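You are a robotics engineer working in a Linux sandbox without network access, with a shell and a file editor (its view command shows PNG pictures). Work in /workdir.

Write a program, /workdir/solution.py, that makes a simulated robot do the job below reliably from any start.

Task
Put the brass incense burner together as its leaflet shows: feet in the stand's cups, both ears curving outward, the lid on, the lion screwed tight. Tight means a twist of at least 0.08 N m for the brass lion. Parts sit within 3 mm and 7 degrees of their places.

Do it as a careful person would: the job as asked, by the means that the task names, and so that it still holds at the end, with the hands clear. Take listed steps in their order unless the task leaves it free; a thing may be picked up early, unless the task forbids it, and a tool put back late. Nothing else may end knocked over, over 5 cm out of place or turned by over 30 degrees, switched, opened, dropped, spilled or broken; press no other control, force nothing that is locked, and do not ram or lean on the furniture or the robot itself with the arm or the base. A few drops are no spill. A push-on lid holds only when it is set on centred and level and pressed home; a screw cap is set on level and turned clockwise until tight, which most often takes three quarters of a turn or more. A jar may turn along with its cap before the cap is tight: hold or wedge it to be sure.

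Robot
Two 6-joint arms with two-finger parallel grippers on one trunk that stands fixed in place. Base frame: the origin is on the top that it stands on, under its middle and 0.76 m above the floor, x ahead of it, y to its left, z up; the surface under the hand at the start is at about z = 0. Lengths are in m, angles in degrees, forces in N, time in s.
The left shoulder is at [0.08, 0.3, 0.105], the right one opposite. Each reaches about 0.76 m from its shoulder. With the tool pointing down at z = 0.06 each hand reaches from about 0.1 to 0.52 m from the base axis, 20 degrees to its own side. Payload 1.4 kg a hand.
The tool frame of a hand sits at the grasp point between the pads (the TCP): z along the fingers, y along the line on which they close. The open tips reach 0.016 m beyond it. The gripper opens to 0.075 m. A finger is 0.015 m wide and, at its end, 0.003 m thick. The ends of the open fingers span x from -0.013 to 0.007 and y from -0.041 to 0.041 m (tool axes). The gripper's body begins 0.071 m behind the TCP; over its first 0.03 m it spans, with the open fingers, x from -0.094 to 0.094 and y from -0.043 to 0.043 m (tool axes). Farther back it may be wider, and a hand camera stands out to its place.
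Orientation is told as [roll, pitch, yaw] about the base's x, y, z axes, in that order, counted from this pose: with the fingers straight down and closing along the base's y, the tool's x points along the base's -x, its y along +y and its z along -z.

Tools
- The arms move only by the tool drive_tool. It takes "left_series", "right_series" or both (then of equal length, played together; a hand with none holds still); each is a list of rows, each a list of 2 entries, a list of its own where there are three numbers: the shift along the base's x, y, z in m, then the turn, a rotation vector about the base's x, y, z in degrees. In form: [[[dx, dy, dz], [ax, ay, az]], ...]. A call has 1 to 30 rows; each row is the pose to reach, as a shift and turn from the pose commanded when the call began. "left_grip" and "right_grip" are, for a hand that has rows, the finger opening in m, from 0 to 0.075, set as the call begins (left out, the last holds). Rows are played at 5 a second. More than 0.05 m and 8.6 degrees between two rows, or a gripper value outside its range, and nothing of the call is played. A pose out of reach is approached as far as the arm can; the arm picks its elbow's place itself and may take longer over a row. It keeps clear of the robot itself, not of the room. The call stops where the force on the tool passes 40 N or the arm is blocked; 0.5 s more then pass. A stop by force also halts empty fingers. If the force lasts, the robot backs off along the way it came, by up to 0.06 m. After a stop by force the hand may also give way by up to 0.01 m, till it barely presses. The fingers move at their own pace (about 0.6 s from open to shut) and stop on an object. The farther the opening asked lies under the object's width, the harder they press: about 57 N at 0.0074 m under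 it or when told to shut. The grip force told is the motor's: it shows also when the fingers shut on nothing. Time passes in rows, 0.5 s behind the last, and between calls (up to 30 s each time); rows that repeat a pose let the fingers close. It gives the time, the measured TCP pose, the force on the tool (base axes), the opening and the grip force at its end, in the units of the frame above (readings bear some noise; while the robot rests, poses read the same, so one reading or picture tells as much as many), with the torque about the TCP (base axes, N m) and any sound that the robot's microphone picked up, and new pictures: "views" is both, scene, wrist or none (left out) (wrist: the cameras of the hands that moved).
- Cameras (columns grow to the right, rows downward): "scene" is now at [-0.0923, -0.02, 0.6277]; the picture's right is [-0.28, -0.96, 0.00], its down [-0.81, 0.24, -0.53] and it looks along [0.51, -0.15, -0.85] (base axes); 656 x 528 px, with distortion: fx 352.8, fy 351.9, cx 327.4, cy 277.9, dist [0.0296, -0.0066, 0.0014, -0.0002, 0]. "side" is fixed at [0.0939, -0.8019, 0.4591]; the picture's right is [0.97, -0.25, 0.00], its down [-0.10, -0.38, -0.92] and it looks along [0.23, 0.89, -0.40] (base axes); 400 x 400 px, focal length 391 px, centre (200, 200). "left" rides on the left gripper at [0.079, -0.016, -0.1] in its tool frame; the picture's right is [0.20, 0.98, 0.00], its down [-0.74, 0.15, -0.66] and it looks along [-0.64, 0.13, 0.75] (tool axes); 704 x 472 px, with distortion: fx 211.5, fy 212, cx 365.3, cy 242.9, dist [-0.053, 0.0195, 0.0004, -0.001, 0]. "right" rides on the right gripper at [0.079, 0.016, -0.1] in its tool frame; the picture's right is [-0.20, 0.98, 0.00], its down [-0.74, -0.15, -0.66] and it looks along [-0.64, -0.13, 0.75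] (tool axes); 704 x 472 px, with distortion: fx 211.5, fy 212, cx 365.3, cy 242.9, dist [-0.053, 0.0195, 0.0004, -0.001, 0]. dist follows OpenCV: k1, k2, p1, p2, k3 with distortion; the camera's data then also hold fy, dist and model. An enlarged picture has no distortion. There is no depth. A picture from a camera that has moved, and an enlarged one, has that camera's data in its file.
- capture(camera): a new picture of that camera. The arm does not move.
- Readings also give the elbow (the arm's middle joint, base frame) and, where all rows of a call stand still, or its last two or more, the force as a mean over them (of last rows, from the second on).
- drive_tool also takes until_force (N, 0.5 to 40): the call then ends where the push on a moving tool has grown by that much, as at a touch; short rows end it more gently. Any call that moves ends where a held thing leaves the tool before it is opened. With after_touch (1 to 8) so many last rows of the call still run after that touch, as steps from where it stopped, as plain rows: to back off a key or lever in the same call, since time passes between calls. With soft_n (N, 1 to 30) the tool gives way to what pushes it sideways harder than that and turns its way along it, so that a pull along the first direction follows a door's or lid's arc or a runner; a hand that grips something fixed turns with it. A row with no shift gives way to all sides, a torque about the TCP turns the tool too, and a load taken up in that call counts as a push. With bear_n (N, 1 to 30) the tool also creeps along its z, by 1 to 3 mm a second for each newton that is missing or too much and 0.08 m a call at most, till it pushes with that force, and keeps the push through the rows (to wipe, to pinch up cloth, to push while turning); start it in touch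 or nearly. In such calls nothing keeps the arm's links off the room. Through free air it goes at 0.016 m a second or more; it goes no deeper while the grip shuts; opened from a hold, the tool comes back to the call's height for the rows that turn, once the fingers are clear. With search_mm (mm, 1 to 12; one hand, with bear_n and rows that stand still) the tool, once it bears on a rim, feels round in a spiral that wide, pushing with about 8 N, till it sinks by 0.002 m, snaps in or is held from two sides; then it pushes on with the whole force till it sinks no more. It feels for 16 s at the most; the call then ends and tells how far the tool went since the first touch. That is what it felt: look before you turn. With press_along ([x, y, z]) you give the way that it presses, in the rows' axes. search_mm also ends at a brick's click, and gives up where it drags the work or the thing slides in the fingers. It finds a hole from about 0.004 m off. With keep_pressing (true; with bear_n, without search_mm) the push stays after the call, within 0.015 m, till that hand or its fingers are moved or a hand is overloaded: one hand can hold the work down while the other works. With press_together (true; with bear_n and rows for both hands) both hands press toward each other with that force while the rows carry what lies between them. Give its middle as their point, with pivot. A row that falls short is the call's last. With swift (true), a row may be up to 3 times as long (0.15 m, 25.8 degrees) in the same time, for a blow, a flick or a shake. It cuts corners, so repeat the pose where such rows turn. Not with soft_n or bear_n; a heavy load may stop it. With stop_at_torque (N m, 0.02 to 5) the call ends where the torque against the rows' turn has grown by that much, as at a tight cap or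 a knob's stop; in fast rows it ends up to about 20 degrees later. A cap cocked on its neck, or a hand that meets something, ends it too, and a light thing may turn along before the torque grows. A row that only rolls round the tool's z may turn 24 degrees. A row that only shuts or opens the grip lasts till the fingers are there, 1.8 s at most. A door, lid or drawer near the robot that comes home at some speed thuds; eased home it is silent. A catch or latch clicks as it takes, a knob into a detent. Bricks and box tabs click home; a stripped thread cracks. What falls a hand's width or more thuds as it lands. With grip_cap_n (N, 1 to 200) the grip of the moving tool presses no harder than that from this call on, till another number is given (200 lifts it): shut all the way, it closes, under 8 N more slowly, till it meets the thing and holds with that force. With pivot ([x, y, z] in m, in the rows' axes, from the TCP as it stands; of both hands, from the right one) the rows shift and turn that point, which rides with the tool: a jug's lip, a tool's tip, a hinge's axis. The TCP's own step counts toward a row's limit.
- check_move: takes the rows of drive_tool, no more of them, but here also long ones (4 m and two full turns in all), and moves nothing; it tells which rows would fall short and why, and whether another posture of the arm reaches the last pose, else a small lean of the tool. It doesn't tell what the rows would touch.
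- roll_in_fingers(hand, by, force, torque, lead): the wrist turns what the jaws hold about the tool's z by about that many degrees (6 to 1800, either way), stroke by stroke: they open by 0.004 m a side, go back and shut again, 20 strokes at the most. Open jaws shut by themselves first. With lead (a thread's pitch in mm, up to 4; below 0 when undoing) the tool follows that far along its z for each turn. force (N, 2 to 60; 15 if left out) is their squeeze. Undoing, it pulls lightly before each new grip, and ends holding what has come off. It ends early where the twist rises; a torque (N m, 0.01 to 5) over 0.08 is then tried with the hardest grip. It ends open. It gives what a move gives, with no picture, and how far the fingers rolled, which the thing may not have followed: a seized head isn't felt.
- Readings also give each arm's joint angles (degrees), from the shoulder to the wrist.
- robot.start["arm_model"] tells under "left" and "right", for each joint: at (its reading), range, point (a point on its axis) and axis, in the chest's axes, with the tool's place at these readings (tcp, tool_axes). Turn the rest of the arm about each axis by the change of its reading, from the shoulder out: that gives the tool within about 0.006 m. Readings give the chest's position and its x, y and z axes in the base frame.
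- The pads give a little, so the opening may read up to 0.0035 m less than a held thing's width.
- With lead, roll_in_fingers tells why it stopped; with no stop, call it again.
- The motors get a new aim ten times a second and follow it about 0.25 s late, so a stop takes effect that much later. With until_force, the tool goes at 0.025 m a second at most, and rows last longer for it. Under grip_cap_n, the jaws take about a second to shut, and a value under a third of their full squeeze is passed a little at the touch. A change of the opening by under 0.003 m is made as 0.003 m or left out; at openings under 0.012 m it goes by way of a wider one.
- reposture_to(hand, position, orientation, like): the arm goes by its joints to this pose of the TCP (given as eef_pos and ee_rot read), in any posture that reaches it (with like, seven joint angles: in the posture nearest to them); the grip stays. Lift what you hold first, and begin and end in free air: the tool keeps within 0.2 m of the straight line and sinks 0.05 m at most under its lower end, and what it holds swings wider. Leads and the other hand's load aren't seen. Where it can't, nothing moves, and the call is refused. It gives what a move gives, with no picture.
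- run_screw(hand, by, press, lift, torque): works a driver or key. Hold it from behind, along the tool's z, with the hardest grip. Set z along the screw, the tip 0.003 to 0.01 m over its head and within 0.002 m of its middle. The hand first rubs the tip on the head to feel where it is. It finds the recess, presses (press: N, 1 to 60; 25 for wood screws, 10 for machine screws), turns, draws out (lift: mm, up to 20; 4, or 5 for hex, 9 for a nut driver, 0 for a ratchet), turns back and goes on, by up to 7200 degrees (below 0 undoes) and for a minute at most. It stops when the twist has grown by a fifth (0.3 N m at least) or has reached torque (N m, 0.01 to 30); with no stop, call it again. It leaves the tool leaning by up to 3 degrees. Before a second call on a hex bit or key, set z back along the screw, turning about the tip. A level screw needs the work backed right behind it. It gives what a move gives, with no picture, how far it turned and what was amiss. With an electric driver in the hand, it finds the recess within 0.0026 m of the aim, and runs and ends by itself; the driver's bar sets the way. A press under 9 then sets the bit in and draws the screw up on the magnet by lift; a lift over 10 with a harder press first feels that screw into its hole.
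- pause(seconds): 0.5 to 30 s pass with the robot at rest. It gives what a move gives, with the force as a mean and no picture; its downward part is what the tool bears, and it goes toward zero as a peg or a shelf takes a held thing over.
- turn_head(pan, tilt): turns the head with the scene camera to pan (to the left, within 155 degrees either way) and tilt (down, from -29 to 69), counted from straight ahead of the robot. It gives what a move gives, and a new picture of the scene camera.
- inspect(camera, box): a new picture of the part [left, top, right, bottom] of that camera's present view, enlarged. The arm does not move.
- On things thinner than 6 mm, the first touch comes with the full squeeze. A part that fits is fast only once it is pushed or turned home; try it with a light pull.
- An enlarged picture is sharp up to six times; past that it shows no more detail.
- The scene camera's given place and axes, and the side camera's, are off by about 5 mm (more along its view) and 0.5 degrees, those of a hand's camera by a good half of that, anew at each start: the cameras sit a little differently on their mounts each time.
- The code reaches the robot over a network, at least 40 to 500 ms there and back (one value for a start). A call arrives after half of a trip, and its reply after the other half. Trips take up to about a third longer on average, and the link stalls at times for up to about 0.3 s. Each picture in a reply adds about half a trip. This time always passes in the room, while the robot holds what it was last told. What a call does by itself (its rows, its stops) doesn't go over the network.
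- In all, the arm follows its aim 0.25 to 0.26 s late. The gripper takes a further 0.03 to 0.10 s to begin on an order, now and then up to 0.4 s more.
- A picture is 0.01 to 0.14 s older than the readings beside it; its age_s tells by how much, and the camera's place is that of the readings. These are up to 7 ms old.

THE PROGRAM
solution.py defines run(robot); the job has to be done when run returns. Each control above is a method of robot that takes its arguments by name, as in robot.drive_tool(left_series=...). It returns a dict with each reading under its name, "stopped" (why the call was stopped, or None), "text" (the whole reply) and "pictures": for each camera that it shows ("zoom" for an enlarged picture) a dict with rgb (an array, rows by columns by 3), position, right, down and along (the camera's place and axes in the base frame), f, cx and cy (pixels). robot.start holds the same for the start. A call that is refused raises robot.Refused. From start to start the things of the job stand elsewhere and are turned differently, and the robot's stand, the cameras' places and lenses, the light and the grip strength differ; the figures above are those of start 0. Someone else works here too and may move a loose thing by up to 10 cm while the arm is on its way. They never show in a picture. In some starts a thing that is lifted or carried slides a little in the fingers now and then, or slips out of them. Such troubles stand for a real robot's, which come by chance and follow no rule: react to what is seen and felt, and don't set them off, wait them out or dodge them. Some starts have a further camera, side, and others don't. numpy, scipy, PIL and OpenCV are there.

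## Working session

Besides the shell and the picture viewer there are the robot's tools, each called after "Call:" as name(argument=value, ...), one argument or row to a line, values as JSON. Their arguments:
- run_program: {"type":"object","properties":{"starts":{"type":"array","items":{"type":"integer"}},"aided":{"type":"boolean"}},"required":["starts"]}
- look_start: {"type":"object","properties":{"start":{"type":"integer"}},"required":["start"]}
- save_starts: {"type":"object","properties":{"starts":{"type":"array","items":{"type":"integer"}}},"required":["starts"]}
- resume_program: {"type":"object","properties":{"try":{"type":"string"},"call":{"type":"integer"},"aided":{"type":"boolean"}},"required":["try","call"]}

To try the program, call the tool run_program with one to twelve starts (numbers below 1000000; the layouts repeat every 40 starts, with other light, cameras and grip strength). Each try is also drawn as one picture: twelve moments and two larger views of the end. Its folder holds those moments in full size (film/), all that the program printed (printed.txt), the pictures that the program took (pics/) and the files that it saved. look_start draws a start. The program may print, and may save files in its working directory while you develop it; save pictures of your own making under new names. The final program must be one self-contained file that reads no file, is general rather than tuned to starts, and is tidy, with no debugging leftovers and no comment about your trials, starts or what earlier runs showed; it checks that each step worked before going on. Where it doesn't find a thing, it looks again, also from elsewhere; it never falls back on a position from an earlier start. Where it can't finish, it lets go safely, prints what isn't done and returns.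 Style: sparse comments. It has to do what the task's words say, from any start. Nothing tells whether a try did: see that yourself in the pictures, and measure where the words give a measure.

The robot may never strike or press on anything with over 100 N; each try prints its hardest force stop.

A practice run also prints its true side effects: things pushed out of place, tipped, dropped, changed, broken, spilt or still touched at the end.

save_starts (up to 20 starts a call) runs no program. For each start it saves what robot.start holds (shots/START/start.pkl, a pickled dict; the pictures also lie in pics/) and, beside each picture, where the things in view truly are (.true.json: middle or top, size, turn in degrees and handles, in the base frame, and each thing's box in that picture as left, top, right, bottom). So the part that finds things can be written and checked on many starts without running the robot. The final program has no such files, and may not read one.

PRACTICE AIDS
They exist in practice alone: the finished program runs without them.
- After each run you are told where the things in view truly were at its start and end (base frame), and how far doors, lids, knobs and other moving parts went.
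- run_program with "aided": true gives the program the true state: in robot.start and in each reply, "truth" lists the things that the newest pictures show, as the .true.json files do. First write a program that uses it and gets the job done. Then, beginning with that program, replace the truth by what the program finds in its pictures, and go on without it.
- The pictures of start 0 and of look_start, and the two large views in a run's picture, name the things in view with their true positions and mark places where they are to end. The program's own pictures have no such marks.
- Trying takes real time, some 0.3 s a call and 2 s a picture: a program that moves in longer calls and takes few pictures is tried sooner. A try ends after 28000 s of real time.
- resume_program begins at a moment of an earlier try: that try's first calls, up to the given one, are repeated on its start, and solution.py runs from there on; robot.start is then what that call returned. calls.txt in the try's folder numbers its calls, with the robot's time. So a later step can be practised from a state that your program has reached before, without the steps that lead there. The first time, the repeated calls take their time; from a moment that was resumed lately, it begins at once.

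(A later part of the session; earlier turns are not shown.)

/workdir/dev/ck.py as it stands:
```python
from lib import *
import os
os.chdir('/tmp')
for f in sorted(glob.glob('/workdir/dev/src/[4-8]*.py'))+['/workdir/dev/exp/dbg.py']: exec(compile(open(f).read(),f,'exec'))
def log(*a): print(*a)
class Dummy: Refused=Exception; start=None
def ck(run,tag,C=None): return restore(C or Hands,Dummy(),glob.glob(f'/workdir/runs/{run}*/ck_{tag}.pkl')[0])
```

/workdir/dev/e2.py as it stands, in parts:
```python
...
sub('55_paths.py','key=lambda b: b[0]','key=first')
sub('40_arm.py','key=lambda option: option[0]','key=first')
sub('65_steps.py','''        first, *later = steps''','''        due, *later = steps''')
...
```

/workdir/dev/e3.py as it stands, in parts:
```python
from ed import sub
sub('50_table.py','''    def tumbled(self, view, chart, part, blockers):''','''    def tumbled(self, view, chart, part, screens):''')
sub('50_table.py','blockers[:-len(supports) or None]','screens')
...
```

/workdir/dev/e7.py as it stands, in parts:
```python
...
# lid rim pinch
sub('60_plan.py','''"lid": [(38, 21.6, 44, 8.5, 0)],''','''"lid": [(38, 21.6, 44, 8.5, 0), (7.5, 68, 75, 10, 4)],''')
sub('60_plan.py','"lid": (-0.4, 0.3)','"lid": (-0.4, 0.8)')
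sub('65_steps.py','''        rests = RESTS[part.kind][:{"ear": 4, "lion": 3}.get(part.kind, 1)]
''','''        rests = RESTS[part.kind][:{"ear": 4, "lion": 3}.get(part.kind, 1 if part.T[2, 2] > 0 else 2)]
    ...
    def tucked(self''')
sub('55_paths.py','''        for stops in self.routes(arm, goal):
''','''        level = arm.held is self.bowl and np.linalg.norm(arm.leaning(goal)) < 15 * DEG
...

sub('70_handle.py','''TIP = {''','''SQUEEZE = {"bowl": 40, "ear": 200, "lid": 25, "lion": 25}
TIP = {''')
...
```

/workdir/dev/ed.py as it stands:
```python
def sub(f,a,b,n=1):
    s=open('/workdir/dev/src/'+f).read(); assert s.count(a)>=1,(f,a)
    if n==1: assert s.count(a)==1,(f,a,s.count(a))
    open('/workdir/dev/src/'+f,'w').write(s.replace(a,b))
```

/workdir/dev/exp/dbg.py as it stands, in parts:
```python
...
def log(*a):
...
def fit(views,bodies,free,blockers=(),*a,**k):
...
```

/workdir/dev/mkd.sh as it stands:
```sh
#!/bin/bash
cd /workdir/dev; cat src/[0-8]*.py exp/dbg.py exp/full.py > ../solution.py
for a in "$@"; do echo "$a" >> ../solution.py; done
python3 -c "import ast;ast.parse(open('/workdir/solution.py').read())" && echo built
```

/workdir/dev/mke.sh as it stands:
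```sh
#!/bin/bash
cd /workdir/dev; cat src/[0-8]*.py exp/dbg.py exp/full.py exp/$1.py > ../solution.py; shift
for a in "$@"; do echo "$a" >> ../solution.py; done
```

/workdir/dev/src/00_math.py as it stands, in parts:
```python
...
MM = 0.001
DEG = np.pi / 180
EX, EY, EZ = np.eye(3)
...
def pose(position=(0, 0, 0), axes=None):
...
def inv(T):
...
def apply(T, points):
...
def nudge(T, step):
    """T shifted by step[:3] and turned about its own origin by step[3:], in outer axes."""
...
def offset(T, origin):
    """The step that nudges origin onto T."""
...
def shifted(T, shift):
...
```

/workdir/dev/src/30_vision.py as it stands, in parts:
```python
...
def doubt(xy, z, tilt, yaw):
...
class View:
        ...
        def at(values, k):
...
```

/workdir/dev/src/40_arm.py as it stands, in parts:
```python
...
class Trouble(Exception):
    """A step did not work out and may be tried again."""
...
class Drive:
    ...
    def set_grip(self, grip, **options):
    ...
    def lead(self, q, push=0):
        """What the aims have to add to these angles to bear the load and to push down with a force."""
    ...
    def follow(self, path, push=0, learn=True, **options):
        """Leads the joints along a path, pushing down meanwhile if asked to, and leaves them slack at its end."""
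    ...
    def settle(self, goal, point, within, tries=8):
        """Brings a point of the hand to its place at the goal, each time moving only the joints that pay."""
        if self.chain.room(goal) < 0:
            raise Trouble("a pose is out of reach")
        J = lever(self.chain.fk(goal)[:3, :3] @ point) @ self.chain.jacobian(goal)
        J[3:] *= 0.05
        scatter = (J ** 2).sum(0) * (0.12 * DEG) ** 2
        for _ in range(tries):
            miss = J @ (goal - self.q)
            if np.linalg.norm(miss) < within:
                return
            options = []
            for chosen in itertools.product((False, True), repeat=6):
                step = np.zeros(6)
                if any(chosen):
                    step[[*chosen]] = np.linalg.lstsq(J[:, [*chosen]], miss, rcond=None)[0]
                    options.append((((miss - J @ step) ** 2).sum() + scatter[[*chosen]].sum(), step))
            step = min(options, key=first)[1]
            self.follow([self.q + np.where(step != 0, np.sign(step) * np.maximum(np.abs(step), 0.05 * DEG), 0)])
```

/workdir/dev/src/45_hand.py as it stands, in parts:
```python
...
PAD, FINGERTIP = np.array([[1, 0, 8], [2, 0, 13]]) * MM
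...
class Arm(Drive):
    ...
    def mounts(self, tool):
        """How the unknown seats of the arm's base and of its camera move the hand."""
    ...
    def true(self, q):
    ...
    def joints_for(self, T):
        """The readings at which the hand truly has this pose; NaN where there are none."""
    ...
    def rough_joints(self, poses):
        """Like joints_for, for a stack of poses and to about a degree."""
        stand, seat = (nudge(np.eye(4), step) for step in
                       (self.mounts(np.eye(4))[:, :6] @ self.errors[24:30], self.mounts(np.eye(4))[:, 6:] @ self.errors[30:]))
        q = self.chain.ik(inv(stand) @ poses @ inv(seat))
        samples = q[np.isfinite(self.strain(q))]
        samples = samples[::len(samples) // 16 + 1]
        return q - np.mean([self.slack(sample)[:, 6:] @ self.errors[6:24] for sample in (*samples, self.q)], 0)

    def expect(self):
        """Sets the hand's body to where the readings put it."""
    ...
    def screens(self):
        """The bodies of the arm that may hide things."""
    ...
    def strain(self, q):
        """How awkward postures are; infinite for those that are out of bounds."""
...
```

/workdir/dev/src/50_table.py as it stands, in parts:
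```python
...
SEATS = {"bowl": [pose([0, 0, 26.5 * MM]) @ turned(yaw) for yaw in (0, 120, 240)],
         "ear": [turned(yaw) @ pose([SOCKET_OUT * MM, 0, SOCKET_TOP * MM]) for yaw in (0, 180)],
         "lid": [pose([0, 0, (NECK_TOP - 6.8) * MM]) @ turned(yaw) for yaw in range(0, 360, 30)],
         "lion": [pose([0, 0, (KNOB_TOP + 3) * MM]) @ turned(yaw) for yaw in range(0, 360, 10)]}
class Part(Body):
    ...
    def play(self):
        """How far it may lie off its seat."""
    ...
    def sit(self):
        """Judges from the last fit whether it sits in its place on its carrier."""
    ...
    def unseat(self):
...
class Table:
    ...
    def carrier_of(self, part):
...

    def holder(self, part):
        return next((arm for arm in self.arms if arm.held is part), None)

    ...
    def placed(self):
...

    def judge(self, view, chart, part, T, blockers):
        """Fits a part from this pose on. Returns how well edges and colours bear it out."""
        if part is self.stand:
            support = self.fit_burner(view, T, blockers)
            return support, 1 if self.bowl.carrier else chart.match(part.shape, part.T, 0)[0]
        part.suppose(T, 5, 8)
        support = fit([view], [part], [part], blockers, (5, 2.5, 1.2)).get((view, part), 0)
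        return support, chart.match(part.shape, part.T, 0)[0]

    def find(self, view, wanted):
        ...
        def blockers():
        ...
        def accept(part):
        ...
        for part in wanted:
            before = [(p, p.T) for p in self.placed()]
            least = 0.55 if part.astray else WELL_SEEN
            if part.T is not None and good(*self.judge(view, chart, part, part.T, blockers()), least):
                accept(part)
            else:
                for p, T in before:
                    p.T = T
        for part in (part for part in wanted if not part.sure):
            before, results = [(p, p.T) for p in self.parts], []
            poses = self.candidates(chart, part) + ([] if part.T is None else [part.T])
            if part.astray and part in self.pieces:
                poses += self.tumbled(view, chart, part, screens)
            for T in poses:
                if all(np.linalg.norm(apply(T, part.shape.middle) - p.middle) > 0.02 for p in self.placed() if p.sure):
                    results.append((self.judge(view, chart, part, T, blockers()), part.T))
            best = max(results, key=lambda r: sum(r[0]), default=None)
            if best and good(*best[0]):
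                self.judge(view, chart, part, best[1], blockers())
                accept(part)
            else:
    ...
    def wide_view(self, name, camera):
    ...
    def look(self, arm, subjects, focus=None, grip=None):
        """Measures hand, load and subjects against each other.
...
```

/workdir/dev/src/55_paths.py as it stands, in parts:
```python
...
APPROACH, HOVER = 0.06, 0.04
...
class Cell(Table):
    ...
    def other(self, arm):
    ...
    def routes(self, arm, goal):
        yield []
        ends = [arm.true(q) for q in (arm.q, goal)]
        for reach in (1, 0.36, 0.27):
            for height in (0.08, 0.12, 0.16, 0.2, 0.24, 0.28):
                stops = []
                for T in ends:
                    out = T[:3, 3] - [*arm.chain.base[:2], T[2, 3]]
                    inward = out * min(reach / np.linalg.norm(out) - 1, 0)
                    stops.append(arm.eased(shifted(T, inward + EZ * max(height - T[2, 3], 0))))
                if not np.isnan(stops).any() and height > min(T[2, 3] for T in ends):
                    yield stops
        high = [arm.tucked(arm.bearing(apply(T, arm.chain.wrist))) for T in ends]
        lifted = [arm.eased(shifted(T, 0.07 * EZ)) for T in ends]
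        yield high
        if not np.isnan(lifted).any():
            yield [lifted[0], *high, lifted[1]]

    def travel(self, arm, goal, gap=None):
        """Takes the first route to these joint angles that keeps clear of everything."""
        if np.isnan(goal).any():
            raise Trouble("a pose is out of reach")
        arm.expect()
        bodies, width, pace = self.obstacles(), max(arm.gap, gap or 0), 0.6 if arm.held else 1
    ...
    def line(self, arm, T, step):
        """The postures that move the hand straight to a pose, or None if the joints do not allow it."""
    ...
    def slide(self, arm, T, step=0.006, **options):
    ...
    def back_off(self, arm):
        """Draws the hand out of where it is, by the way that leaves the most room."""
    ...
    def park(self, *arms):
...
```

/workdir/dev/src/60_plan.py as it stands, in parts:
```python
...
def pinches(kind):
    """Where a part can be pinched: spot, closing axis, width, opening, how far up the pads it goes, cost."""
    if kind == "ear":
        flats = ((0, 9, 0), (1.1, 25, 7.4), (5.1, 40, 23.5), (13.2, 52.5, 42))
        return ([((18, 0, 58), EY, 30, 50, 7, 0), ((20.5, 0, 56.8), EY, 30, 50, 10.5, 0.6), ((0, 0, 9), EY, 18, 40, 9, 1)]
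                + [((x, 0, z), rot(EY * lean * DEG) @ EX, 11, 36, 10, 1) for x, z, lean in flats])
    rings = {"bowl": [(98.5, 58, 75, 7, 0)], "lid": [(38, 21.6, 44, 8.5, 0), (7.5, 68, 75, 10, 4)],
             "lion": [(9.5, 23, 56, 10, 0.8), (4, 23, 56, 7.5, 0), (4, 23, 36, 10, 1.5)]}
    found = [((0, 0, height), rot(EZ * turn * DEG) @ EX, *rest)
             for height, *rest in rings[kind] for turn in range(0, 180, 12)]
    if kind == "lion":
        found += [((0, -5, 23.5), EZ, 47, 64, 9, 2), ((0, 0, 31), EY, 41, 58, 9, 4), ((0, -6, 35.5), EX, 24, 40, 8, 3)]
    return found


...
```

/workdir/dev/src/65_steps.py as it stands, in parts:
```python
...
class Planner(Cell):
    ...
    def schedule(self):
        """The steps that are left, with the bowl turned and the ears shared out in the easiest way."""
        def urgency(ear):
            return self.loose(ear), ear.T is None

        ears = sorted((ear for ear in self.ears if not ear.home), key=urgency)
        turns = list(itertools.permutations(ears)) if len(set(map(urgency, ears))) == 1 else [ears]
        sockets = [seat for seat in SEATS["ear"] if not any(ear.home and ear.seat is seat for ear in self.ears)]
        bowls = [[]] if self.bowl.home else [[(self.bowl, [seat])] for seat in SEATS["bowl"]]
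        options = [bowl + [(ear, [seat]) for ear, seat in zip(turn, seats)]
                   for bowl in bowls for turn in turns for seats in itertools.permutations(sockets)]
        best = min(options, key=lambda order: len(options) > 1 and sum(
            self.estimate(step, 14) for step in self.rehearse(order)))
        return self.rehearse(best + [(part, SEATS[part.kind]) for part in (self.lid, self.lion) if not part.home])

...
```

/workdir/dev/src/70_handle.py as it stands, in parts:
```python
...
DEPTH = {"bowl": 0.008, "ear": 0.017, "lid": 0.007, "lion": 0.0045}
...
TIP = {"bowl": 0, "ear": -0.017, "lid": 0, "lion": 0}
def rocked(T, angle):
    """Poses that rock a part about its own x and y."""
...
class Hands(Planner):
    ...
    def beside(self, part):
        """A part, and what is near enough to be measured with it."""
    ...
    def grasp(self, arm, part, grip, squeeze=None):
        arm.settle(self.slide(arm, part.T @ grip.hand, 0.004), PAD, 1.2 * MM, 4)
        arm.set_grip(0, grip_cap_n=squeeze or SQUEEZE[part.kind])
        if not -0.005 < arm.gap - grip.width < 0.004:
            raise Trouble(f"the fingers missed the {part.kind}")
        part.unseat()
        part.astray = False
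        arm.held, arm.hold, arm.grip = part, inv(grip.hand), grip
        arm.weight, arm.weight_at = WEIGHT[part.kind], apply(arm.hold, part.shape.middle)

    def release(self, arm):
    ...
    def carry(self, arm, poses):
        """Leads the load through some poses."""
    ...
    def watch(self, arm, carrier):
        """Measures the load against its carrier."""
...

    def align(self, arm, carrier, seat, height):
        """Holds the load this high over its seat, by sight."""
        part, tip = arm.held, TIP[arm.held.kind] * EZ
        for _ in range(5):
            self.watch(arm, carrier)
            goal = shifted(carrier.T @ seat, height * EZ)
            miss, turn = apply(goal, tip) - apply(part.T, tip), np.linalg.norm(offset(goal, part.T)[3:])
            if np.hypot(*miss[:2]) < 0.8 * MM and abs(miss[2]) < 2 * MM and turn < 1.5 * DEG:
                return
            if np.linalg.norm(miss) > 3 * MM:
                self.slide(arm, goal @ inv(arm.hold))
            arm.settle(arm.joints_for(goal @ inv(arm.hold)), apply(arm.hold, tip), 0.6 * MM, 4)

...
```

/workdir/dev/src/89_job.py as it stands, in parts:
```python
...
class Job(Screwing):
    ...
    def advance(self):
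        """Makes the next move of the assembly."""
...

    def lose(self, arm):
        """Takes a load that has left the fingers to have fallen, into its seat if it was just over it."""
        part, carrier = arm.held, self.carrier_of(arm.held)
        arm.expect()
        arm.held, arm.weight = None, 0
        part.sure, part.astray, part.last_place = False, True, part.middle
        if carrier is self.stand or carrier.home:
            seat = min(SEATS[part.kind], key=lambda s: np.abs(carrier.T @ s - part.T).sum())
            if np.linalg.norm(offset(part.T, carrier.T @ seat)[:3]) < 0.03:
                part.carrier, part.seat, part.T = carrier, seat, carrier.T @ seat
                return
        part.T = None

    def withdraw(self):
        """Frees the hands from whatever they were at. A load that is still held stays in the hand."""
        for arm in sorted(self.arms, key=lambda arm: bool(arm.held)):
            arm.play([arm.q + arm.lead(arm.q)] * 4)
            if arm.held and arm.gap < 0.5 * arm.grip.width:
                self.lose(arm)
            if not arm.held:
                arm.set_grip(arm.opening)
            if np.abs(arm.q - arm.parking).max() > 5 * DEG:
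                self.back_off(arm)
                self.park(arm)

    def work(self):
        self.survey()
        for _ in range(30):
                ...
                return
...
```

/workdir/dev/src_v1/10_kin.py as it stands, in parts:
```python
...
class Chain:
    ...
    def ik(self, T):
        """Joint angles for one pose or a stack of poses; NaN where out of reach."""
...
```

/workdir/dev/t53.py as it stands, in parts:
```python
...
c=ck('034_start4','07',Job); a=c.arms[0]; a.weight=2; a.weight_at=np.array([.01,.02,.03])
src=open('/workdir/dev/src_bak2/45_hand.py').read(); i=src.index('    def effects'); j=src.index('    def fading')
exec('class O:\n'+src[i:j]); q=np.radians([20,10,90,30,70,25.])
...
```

```bash
cd /workdir/dev && python3 - <<'E'
from ed import sub
sub('60_plan.py','((0, -5, 23.5), EZ, 47, 64, 9, 2)','((0, -5, 23.5), (0, -0.02, 1), 47, 64, 9, 2)')
sub('45_hand.py','''        stand, seat = (nudge(np.eye(4), step) for step in
                       (self.mounts(np.eye(4))[:, :6] @ self.errors[24:30], self.mounts(np.eye(4))[:, 6:] @ self.errors[30:]))
        q = self.chain.ik(inv(stand) @ poses @ inv(seat))
''','''        steps = (self.mounts(np.eye(4)) * self.errors[24:]).reshape(6, 2, 6).sum(2).T
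        base, camera = (inv(nudge(np.eye(4), step)) for step in steps)
        q = self.chain.ik(base @ poses @ camera)
''')
# routes
sub('55_paths.py','''        if not np.isnan(lifted).any():
            yield [lifted[0], *high, lifted[1]]
''','''        if not np.isnan(lifted).any():
            yield [lifted[0], *high, lifted[1]]
        for step in np.random.default_rng(0).normal(0, [12, 20, 20, 35, 20, 20], (60, 6)) * DEG:
            if np.isfinite(arm.strain(arm.q + step)):
                yield [arm.q + step, *high]
            if np.isfinite(arm.strain(goal + step)):
                yield [*high, goal + step]
''')
# grasp: check arrival
sub('70_handle.py','''        arm.settle(self.slide(arm, part.T @ grip.hand, 0.004), PAD, 1.2 * MM, 4)
        arm.set_grip(0''','''        arm.settle(self.slide(arm, part.T @ grip.hand, 0.004), PAD, 1.2 * MM, 4)
        if np.linalg.norm(apply(arm.true(arm.q), PAD) - apply(part.T @ grip.hand, PAD)) > 6 * MM:
            raise Trouble(f"the fingers do not get to the {part.kind}")
        arm.set_grip(0''')
sub('40_arm.py','''            if np.linalg.norm(miss) < within:
                return
''','''            if np.linalg.norm(miss) < within or self.held_back and np.linalg.norm(miss) > 5 * MM:
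                return
''')
s=open('src/70_handle.py').read()
a=s.index('    def align(self')
s=s[:a]+'''    def sunk(self, arm):
        """The seat that an arm's load has gone down into, or None."""
        part, carrier = arm.held, self.carrier_of(arm.held)
        load = inv(carrier.T) @ arm.true(arm.q) @ arm.hold
        seat = min(SEATS[part.kind], key=lambda s: np.abs(s - load).sum())
        miss = offset(load, seat)
        if np.hypot(*miss[:2]) < 3 * MM and abs(miss[2]) < 2.2 * MM and np.linalg.norm(miss[3:5]) < 8 * DEG:
            return seat

    def align(self, arm, carrier, seat, height):
        """Holds the load this high over its seat, by sight."""
        part, tip = arm.held, TIP[arm.held.kind] * EZ
        for _ in range(5):
            self.watch(arm, carrier)
            goal = shifted(carrier.T @ seat, height * EZ)
            miss, turn = apply(goal, tip) - apply(part.T, tip), np.linalg.norm(offset(goal, part.T)[3:])
            if np.hypot(*miss[:2]) < 0.8 * MM and abs(miss[2]) < 2 * MM and turn < 1.5 * DEG or self.sunk(arm) is not None:
                return
            if np.linalg.norm(miss) > 3 * MM:
                self.slide(arm, goal @ inv(arm.hold))
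            arm.settle(arm.joints_for(goal @ inv(arm.hold)), apply(arm.hold, tip), 0.6 * MM, 4)

    def lower(self, arm, carrier, seat):
        """Lowers the load into its seat, and rocks it where it sticks on the way. Tells whether it went in."""
        part, depth, goal = arm.held, DEPTH[arm.held.kind], carrier.T @ seat
        for height in (*np.arange(depth, 0, -0.004), 0, -0.002, -0.004):
            path = self.line(arm, shifted(goal, height * EZ) @ inv(arm.hold), 0.002)
            left = offset(arm.true(arm.q) @ arm.hold, goal)[2]
            if not path or left > max(depth - 3 * MM, height + 9 * MM) and height < depth:
                break
            arm.follow(path, learn=False)
        for rock in (2 * DEG, 4 * DEG, 0):
            self.watch(arm, carrier)
            left = offset(part.T, carrier.T @ seat)[2]
            if left < 1.5 * MM or part is not self.lion and left > depth - 2.5 * MM or not rock:
                return left < 1.5 * MM
            self.carry(arm, rocked(shifted(carrier.T @ seat, -0.004 * EZ), rock))

    def seat(self, arm, seat):
        part, carrier = arm.held, self.carrier_of(arm.held)
        self.travel(arm, arm.joints_for(shifted(carrier.T @ seat, HOVER * EZ) @ inv(arm.hold)))
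        for _ in range(5):
            self.align(arm, carrier, seat, DEPTH[part.kind] + 0.005)
            if self.lower(arm, carrier, seat):
                break
        else:
            raise Trouble(f"the {part.kind} does not go into its place")
        part.carrier, part.seat = carrier, seat
        self.release(arm)
        self.look(arm, self.beside(part), [part, carrier])
        if not part.sit():
            raise Trouble(f"the {part.kind} did not stay in its place")
'''
open('src/70_handle.py','w').write(s)
E
python3 t52.py; cat t44.py
```

```text
034_start4 goal left 46260 0.05s new [0.3 0.5 0.5] old [ 1.8  4.5 11.8]
034_start4 goal right 46260 0.05s new [0.4 0.6 1.1] old [ 5.3 12.4 40.4]
034_start4 air left 355685 0.34s new [0.2 0.4 0.5] old [1.6 2.8 7.2]
034_start4 air right 355685 0.30s new [0.3 0.6 1.4] old [ 5.4 12.1 47.8]
034_start13 goal left 193 0.00s new [0.2 0.3 0.4] old [2.3 5.1 8.2]
034_start13 goal right 193 0.00s new [0.4 0.8 1.2] old [ 2.6 13.4 22.8]
034_start13 air left 65241 0.05s new [0.2 0.3 0.6] old [ 2.8  5.2 12. ]
034_start13 air right 65241 0.05s new [0.6 0.9 1.4] old [ 2.5  5.3 20.9]
034_start8 goal left 46260 0.03s new [0.3 0.4 0.8] old [ 2.2  4.  25.6]
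034_start8 goal right 46260 0.04s new [0.1 0.4 1.1] old [0.9 1.2 9.5]
034_start8 air left 355685 0.31s new [0.2 0.4 0.7] old [ 2.2  4.  16.4]
034_start8 air right 355685 0.30s new [0.3 0.5 0.9] old [ 1.5  4.8 23.7]
034_start5 goal left 46260 0.03s new [0.3 0.4 0.6] old [ 2.5 10.7 39.9]
034_start5 goal right 46260 0.04s new [0.3 0.5 1.1] old [ 3.4  9.5 42.4]
034_start5 air left 355685 0.33s new [0.2 0.4 0.5] old [ 3.4  7.7 26.7]
034_start5 air right 355685 0.31s new [0.2 0.5 4.3] old [ 3.5  8.4 23.1]
from ck import *
rng=np.random.default_rng(0)
kind=sys.argv[1]; N=int(sys.argv[2]); rows=[]
for run,tag in (('026_start6','10'),('026_start8','08'),('026_start0','07'),('026_start3','07')):
    c=ck(run,tag,Job)
    for a in c.arms: a.expect()
    p={'lion':c.lion,'lid':c.lid,'ear':c.ears[0]}[kind]; p.unseat(); n=0
    if kind!='lion': c.lion.T=None
    if kind=='ear': c.lid.unseat(); c.lid.T=None
    bodies=c.obstacles(p)
    while n<N:
        r,a=rng.uniform(0.07,0.2),rng.uniform(0,2*np.pi); i=rng.integers(len(RESTS[kind]))
        p.T=resting(kind,RESTS[kind][i],c.stand.T[:2,3]+r*np.array([np.cos(a),np.sin(a)]),rng.uniform(0,7))
        P=apply(p.T,p.shape.sparse); d=distance(bodies,P[None],0,0.2)[0]
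        if d<0.002 or apply(inv(c.leaflet.T),p.middle)[1]>0 or any(b.shape.depth(apply(inv(b.T),P))>0 for b in bodies): continue
        n+=1; st=c.at_start(p,bodies); st.check(0); tot=(st.costs+st.grips.cost)
        rows.append((r,wrap(a),d,i,np.isfinite(tot).sum(),tot.min(),*p.middle[:2],st.grips.width[tot.min((0,1)).argmin()]))
R=np.array(rows); ok=R[:,4]>0; print('ok',ok.mean())
for lo,hi in ((0.07,0.1),(0.1,0.14),(0.14,0.2)):
    m=(R[:,0]>lo)&(R[:,0]<=hi); print(lo,hi,m.sum(),'front',ok[m&(abs(R[:,1])>1.57)].mean().round(2),'back',ok[m&(abs(R[:,1])<1.57)].mean().round(2))
print('by rest',[ok[R[:,3]==i].mean().round(2) for i in range(len(RESTS[kind]))]); print('widths',np.unique(R[ok,8],return_counts=True))
print('fails r,az,d,rest',[(round(r*100),round(a/DEG),round(d*1000),int(i)) for r,a,d,i in R[~ok,:4]][:40])
```

```bash
cd /workdir/dev && python3 - <<'E'
from ed import sub
sub('70_handle.py','''            if not path or left > max(depth - 3 * MM, height + 9 * MM) and height < depth:
''','''            if not path or depth > height and left > max(depth - 2 * MM, height + 6 * MM):
''')
sub('70_handle.py','''        part, carrier = arm.held, self.carrier_of(arm.held)
        load = inv(carrier.T) @ arm.true(arm.q) @ arm.hold
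        seat = min(SEATS[part.kind], key=lambda s: np.abs(s - load).sum())
        miss = offset(load, seat)
        if np.hypot(*miss[:2]) < 3 * MM and abs(miss[2]) < 2.2 * MM and np.linalg.norm(miss[3:5]) < 8 * DEG:
            return seat
''','''        seat, miss = self.nearest_seat(arm.held, arm.true(arm.q) @ arm.hold)
        return np.hypot(*miss[:2]) < 3 * MM and abs(miss[2]) < 2.2 * MM and np.linalg.norm(miss[3:5]) < 8 * DEG
''')
sub('70_handle.py','''"""The seat that an arm's load has gone down into, or None."""''','''"""Tells whether an arm's load has gone down into a seat."""''')
sub('70_handle.py','''seat, miss = self.nearest_seat(arm.held, arm.true(arm.q) @ arm.hold)''','''miss = self.nearest_seat(arm.held, arm.true(arm.q) @ arm.hold)[1]''')
sub('70_handle.py',''' or self.sunk(arm) is not None:''',''' or self.sunk(arm):''')
sub('50_table.py','''    def holder(self, part):''','''    def open_seats(self, part):
        """The seats that a part can be in as things stand."""
        carrier = self.carrier_of(part)
        taken = [other.seat for other in self.pieces if other is not part and other.home]
        ready = part in self.pieces and (carrier.sure if carrier is self.stand else carrier.home)
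        return [seat for seat in SEATS[part.kind] if not any(seat is other for other in taken)] if ready else []

    def nearest_seat(self, part, T):
        """The open seat that is nearest to a pose, and the step from there to the pose."""
        seats = [(seat, offset(T, self.carrier_of(part).T @ seat)) for seat in self.open_seats(part)]
        return min(seats, key=lambda s: np.linalg.norm(s[1] * [1, 1, 1, 0.05, 0.05, 0.05]), default=(None, np.ones(6)))

    def holder(self, part):''')
sub('50_table.py','''    def judge(self, view, chart, part, T, blockers):''','''    def find_seated(self, view, part, blockers):
        """Tells whether a missing part lies in one of its seats after all."""
        carrier, before, results = self.carrier_of(part), part.T, []
        for seat in self.open_seats(part)[::{"lid": 12, "lion": 3}.get(part.kind, 1)]:
            part.expect(carrier.T @ seat, doubt(2, 2, 3, 10))
            results.append((fit([view], [part], [part], blockers, (3, 2, 1.2)).get((view, part), 0), part.T))
        support, part.T = max([(0.5, before), *results], key=first)
        if support > 0.5:
            part.carrier = carrier
            part.sit()
        return support > 0.5

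    def judge(self, view, chart, part, T, blockers):''')
sub('50_table.py','''        for part in (part for part in wanted if not part.sure):
            before, results''','''        for part in (part for part in wanted if not part.sure):
            if self.find_seated(view, part, blockers()):
                accept(part)
                continue
            before, results''')
s=open('src/89_job.py').read()
a=s.index('    def lose(self'); b=s.index('    def work(self')
s=s[:a]+'''    def lose(self, arm):
        """Takes a load that is no longer held to have fallen, into its seat if it was just over it."""
        arm.expect()
        part, arm.held, arm.weight = arm.held, None, 0
        part.sure, part.astray, part.last_place = False, True, part.middle
        seat, miss = self.nearest_seat(part, part.T)
        part.T = None
        if np.linalg.norm(miss[:3]) < 0.03:
            part.carrier, part.seat, part.T = self.carrier_of(part), seat, self.carrier_of(part).T @ seat

    def withdraw(self):
        """Frees the hands from whatever they were at. A load stays in the hand unless it is in its seat."""
        for arm in sorted(self.arms, key=lambda arm: bool(arm.held)):
            arm.play([arm.q + arm.lead(arm.q)] * 4)
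            if arm.held and (arm.gap < 0.5 * arm.grip.width or self.sunk(arm)):
                self.lose(arm)
            if not arm.held:
                arm.set_grip(arm.opening)
            if np.abs(arm.q - arm.parking).max() > 5 * DEG:
                self.back_off(arm)
                self.park(arm)

'''+s[b:]
open('src/89_job.py','w').write(s)
sub('65_steps.py','''        sockets = [seat for seat in SEATS["ear"] if not any(ear.home and ear.seat is seat for ear in self.ears)]
''','''        sockets = [seat for seat in SEATS["ear"] if not any(ear.home and ear.seat is seat for ear in self.ears)]
''')
E
grep -n "checkpoint" /workdir/runs/034_start6/log.txt | tail -4;  grep -n "checkpoint" /workdir/runs/034_start4/log.txt | tail -8; ls /workdir/runs/034_start4/pics | grep -E "^(39|40).*png"
```

```text
85: 428 checkpoint 06 call 221
102: 501 checkpoint 07 call 262
133: 654 checkpoint 08 call 353
145: 710 checkpoint 09 call 384
130: 731 checkpoint 10 call 323
143: 794 checkpoint 11 call 350
160: 896 checkpoint 12 call 393
165: 917 checkpoint 13 call 401
172: 956 checkpoint 14 call 414
181:1024 checkpoint 15 call 437
187:1059 checkpoint 16 call 452
194:1102 checkpoint 17 call 466
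391_zoom.png
392_zoom.png
393_zoom.png
394_zoom.png
398_zoom.png
399_zoom.png
401_zoom.png
402_zoom.png
408_zoom.png
409_zoom.png
```

```bash
cd /workdir/dev && cat > t55.py <<'E'
from ck import *
def tiles(run,n):
    fs=sorted(int(f.split('/')[-1][:3]) for f in glob.glob(f'/workdir/runs/{run}/pics/*_zoom.png')); calls=open(f'/workdir/runs/{run}/calls.txt').read().splitlines()
    k=n
    while 'inspect' in calls[k-1]: k-=1
    return list(range(k+2,n+2))
def test(run,tag,names):
    c=ck(run,tag,Job); ns=tiles(run,c.robot.n); it=iter(ns)
    c.robot.r.inspect=lambda **k: {'pictures':{'zoom':load(run,next(it))}}
    for a in c.arms: a.expect()
    try: v=c.wide_view('scene',c.camera)
    except Exception as e: return print(run,tag,'skip',ns)
    F=globals()['fit']; out=[]
    for p in c.pieces:
        if not c.open_seats(p) and not p.home: continue
        st=(p.T,p.carrier,p.seat,p.home); p.unseat(); rs=[]
        def fit(*a,**k):
            r=F(*a,**k); rs.append(r.get((v,p),0)); return r
        globals()['fit']=fit
        r=c.find_seated(v,p,c.screens()+[b for b in c.placed() if b is not p and (b.carrier is not p)]); globals()['fit']=F
        out.append('%s %s %.2f %s'%(p.kind,'IN ' if st[3] else 'out',max(rs,default=-1),p.home))
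        p.T,p.carrier,p.seat,p.home=st
    print(run,tag,' | '.join(out))
test('034_start4','12',[])
for s in (5,6,9,11,12,13,15):
    for f in sorted(glob.glob(f'/workdir/runs/034_start{s}/ck_*'))[1::2]: test(f'034_start{s}',f[-6:-4],[])
E
python3 t55.py 2>&1 | grep -v skip
```

```text
034_start4 12 bowl IN  -1.00 True | ear IN  -1.00 True | ear IN  -1.00 True | lid IN  -1.00 False | lion out -1.00 False
034_start13 12 bowl IN  -1.00 True | ear IN  -1.00 True | ear IN  -1.00 True | lid IN  -1.00 False | lion out -1.00 False
```

```bash
cd /workdir/dev && sed -n 386,394p /workdir/runs/034_start4/calls.txt; ls /workdir/runs/034_start4/pics | grep -E "png" | wc -l;  ls /workdir/runs/034_start4/pics | grep -E "^(37|38|39).*png" | tr '\n' ' '; grep -c inspect /workdir/runs/034_start4/calls.txt; head -3 /workdir/runs/034_start4/calls.txt; ls /workdir/runs/034_start4/pics | head -20 | tr '\n' ' '; grep -n -m8 "inspect\|capture" /workdir/runs/034_start4/calls.txt
```

```text
386 881.6 s inspect
387 882.3 s inspect
388 890.3 s drive_tool
389 896.4 s drive_tool
390 896.9 s inspect
391 897.6 s inspect
392 898.4 s inspect
393 899.0 s inspect
394 912.4 s drive_tool
206
370_zoom.png 372_zoom.png 373_zoom.png 380_zoom.png 381_zoom.png 391_zoom.png 392_zoom.png 393_zoom.png 394_zoom.png 398_zoom.png 399_zoom.png 201
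1 1.0 s reposture_to
2 2.1 s reposture_to
3 8.6 s drive_tool
000_left.json 000_left.png 000_right.json 000_right.png 000_scene.json 000_scene.png 000_side.json 000_side.png 006_zoom.json 006_zoom.png 008_zoom.json 008_zoom.png 009_zoom.json 009_zoom.png 010_zoom.json 010_zoom.png 011_scene.json 011_scene.png 014_zoom.json 014_zoom.png 5:5 14.1 s inspect
6:6 14.8 s inspect
7:7 15.4 s inspect
8:8 16.1 s inspect
9:9 16.8 s capture
11:11 27.8 s inspect
12:12 28.6 s inspect
13:13 29.3 s inspect
```

```bash
cd /workdir/dev && python3 - <<'E'
s=open('t55.py').read()
s=s.replace("return list(range(k+2,n+2))","m=sum('inspect' in l for l in calls[:k]); return fs[m:m+n-k]").replace("F=globals()['fit']","G=sys.modules['ck'].__dict__; F=G['fit']").replace("globals()['fit']=","G['fit']=")
open('t55.py','w').write(s)
E
python3 t55.py 2>&1 | grep -v skip
```

```text
034_start4 12 bowl IN  0.47 False | ear IN  0.78 True | ear IN  0.79 True | lid IN  0.63 True | lion out 0.69 True
034_start5 02 bowl out 0.10 False
034_start5 04 bowl IN  0.63 True | ear out 0.28 False | ear IN  0.87 True | lid out 0.19 False
034_start5 06 bowl IN  0.62 True | ear IN  0.77 True | ear IN  0.87 True | lid out 0.18 False
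034_start5 08 bowl IN  0.46 False | ear IN  0.78 True | ear IN  0.87 True | lid IN  0.75 True | lion out 0.16 False
034_start5 10 bowl IN  0.44 False | ear IN  0.80 True | ear IN  0.87 True | lid IN  0.61 True | lion IN  0.71 True
034_start6 02 bowl out 0.12 False
034_start6 04 bowl IN  0.64 True | ear IN  0.74 True | ear out 0.28 False | lid out 0.17 False
034_start6 06 bowl IN  0.62 True | ear IN  0.75 True | ear IN  0.81 True | lid out 0.17 False
034_start6 08 bowl IN  0.48 False | ear IN  0.76 True | ear IN  0.83 True | lid IN  0.82 True | lion out 0.18 False
034_start9 02 bowl IN  0.62 True | ear out 0.14 False | ear out 0.14 False | lid out 0.36 False
034_start9 04 bowl IN  0.63 False | ear IN  0.82 True | ear out 0.12 False | lid out 0.35 False
034_start9 06 bowl IN  0.57 False | ear IN  0.81 True | ear IN  0.79 True | lid out 0.35 False
034_start9 08 bowl IN  0.40 False | ear IN  0.81 True | ear IN  0.81 True | lid IN  0.64 True | lion out 0.28 False
034_start11 02 bowl out 0.09 False
034_start11 04 bowl IN  0.66 True | ear out 0.13 False | ear IN  0.76 False | lid out 0.15 False
034_start11 06 bowl IN  0.63 True | ear IN  0.75 True | ear IN  0.77 False | lid out 0.12 False
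034_start11 08 bowl IN  0.44 False | ear IN  0.75 True | ear IN  0.79 False | lid IN  0.73 True | lion out 0.25 False
034_start12 02 bowl IN  0.66 True | ear out 0.30 False | ear out 0.30 False | lid out 0.19 False
034_start12 06 bowl IN  0.59 True | ear IN  0.86 True | ear IN  0.82 True | lid out 0.21 False
034_start12 08 bowl IN  0.47 False | ear IN  0.85 True | ear IN  0.79 True | lid IN  0.67 True | lion IN  0.71 True
034_start13 02 bowl IN  0.68 True | ear out 0.26 False | ear out 0.26 False | lid out 0.15 False
034_start13 06 bowl IN  0.65 True | ear IN  0.81 True | ear out 0.22 False | lid out 0.17 False
034_start13 08 bowl IN  0.63 True | ear IN  0.82 True | ear out 0.22 False | lid out 0.16 False
034_start13 12 bowl IN  0.49 False | ear IN  0.83 True | ear IN  0.78 True | lid IN  0.81 True | lion out 0.16 False
034_start15 02 bowl IN  0.69 True | ear out 0.41 False | ear out 0.41 False | lid out 0.18 False
034_start15 06 bowl IN  0.60 True | ear IN  0.74 True | ear IN  0.76 True | lid out 0.26 False
034_start15 08 bowl IN  0.48 False | ear IN  0.83 True | ear IN  0.77 True | lid IN  0.82 True | lion out 0.18 False
```

```bash
cd /workdir/dev && cat > exp/e51.py <<'E'
def again(job):
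    with contextlib.suppress(Trouble): job.advance()
    log('END')
E
./mke.sh e51 "RESUME='/workdir/runs/034_start6/ck_07.pkl'"
```

```text
(no output)
```

Call:
resume_program(
  try="034_start6",
  call=262,
  aided=true,
)

```text
start 6: the program ran to its end; ended at 574 s after 36 calls; force stops 0; side effects: none; picture: runs/037_start6/film.png
truly, at the start (base frame, m): burner stand middle [0.323, 0.04, 0.017], turned -47.0 degrees; burner bowl middle [0.344, -0.179, 0.052], turned -56.0 degrees; burner lid middle [0.288, 0.196, 0.025], turned 55.0 degrees; burner ear middle [0.203, 0.052, 0.012], turned 125.0 degrees; burner ear middle [0.462, -0.107, 0.053], turned 37.0 degrees; brass lion middle [0.232, -0.069, 0.01], turned -27.0 degrees; burner leaflet middle [0.524, 0.185, 0.133], turned -45.0 degrees; wooden ear block middle [0.429, -0.088, 0.014], turned -53.0 degrees; sweets box leaflet middle [0.637, 0.397, 0.133], turned 135.0 degrees; dining chair middle [0.526, -0.242, -0.342], turned -132.0 degrees
truly, at the end (base frame, m): burner stand middle [0.323, 0.04, 0.017], turned -47.0 degrees; burner bowl middle [0.324, 0.041, 0.078], turned 73.0 degrees; burner lid middle [0.324, 0.041, 0.148], turned 68.0 degrees; burner ear middle [0.303, -0.029, 0.128], turned -107.0 degrees; burner ear middle [0.344, 0.11, 0.128], turned 73.0 degrees; brass lion middle [0.326, 0.039, 0.192], turned -137.0 degrees; wooden ear block middle [0.429, -0.088, 0.014], turned -53.0 degrees; burner leaflet middle [0.524, 0.185, 0.133], turned -45.0 degrees
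```

```bash
cd /workdir/runs/037_start6 && cut -c1-250 log.txt; cat printed.txt | tail -5
```

```text
 501 checkpoint 51 call 262
 501 MOVE lion 2.9 r w23 z4 t-16>84 4s
 517  look 1 r ok x1 lion:0.69/0.76 hand [ 0.2  0.7 -0.   0.1 -0.1 -0.1] subj [ 0.4  0.4 -0.2  1.3] 0.2s
 520  look 2 r ok x1 lion:0.68/0.74 hand [-0.2  1.  -0.2  0.2  0.1 -0. ] subj [-0.2  0.  -0.1 -0.2] 0.1s
 525    shut right 22.1 20.7
 525   grasp lion gap 22.1 of 23.0
 529  look 3 r ok x1 lion:0.69/-1.00 hand [ 0. -0.  0. -0. -0. -0.] subj [ 1.   1.8 39.6  0.9] hold [-1.3 -0.4  1.  -3.6 -0.9 -1.7] 0.2s
 529 seat right
 543    carried gap 22.1
 543  look 4 r ok x1 lid:0.60/-1.00 stand:-1.00/-1.00 bowl:0.36/0.59 ear:0.73/0.84 ear:0.84/-1.00 lion:0.60/0.00 hand [ 0.1  0.5  0.2 -0.1 -0.2  0.1] subj [-0.3 -0.1  0.2  0. ] hold [-0.1  0.2 -0.2  0.6 -0.  -0.1] 0.6s
 552  look 5 r ok x1 lid:0.55/-1.00 stand:-1.00/0.49 bowl:0.41/0.56 ear:0.69/0.85 ear:0.70/0.00 lion:0.60/0.19 hand [-0.1  0.4  0.  -0.1 -0.1  0. ] subj [ 0.3 -0.1 -0.  -0.1] hold [ 0.  -0.1  0.1 -0.1  0.   0.2] 0.7s
 552   align [-0.2  0.3  0.4  0.3  0.1  0.6]
 562  look 6 r ok x1 lid:0.55/-1.00 stand:-1.00/0.54 bowl:0.53/0.57 ear:0.67/0.84 ear:0.60/0.00 lion:0.57/0.31 hand [ 0.8 -0.9  0.6 -0.  -0.2 -0.4] subj [-0.3 -0.   0.  -0. ] hold [-0.  -0.2  0.1 -0.9  0.1 -0.2] 0.7s
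 567  look 7 r ok x1 lid:0.53/-1.00 stand:-1.00/0.56 bowl:0.58/0.58 ear:0.69/0.84 ear:0.72/0.00 lion:0.50/0.31 hand [ 0.3 -0.2  0.1  0.  -0.1 -0.1] subj [ 0.2 -0.6  0.4 -0.1] hold [-0.1 -0.1 -0.1 -0.6  1.  -0.3] 0.5s
 567   lower True [ 0.2  0.1  0.5 -0.3 -0.2  0.4]
 574  look 8 r ok x1 lion:0.63/0.65 stand:-1.00/0.57 bowl:0.51/0.60 ear:0.76/0.83 ear:0.71/-1.00 lid:0.55/0.68 hand [ 0.5 -0.   0.3 -0.1 -0.1 -0.1] subj [-0.5  0.5 -0.  -0. ] 0.7s
 574 END
```

```bash
cd /workdir/dev && export OMP_NUM_THREADS=1 OPENBLAS_NUM_THREADS=1 && python3 t44.py lion 25 2>&1 | tail -8 && ./mkd.sh ATTEMPTS=12
```

```text
ok 0.82
0.07 0.1 15 front 0.46 back 1.0
0.1 0.14 27 front 0.83 back 0.67
0.14 0.2 58 front 0.89 back 1.0
by rest [np.float64(0.75), np.float64(0.82), np.float64(0.79), np.float64(0.64), np.float64(0.95), np.float64(0.9)]
widths (array([0., 0., 0., 0.]), array([71,  1,  2,  8]))
fails r,az,d,rest [(12, 71, 32, 1), (8, -98, 5, 4), (15, -161, 40, 0), (14, -146, 12, 0), (11, -107, 12, 3), (13, 176, 6, 2), (18, -176, 25, 3), (9, -119, 13, 0), (10, -152, 21, 5), (8, 180, 3, 3), (9, 140, 10, 5), (8, 142, 6, 0), (8, 171, 4, 0), (17, 158, 3, 1), (12, 84, 15, 3), (12, 73, 5, 2), (10, -61, 17, 2), (10, 56, 12, 2)]
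built
```

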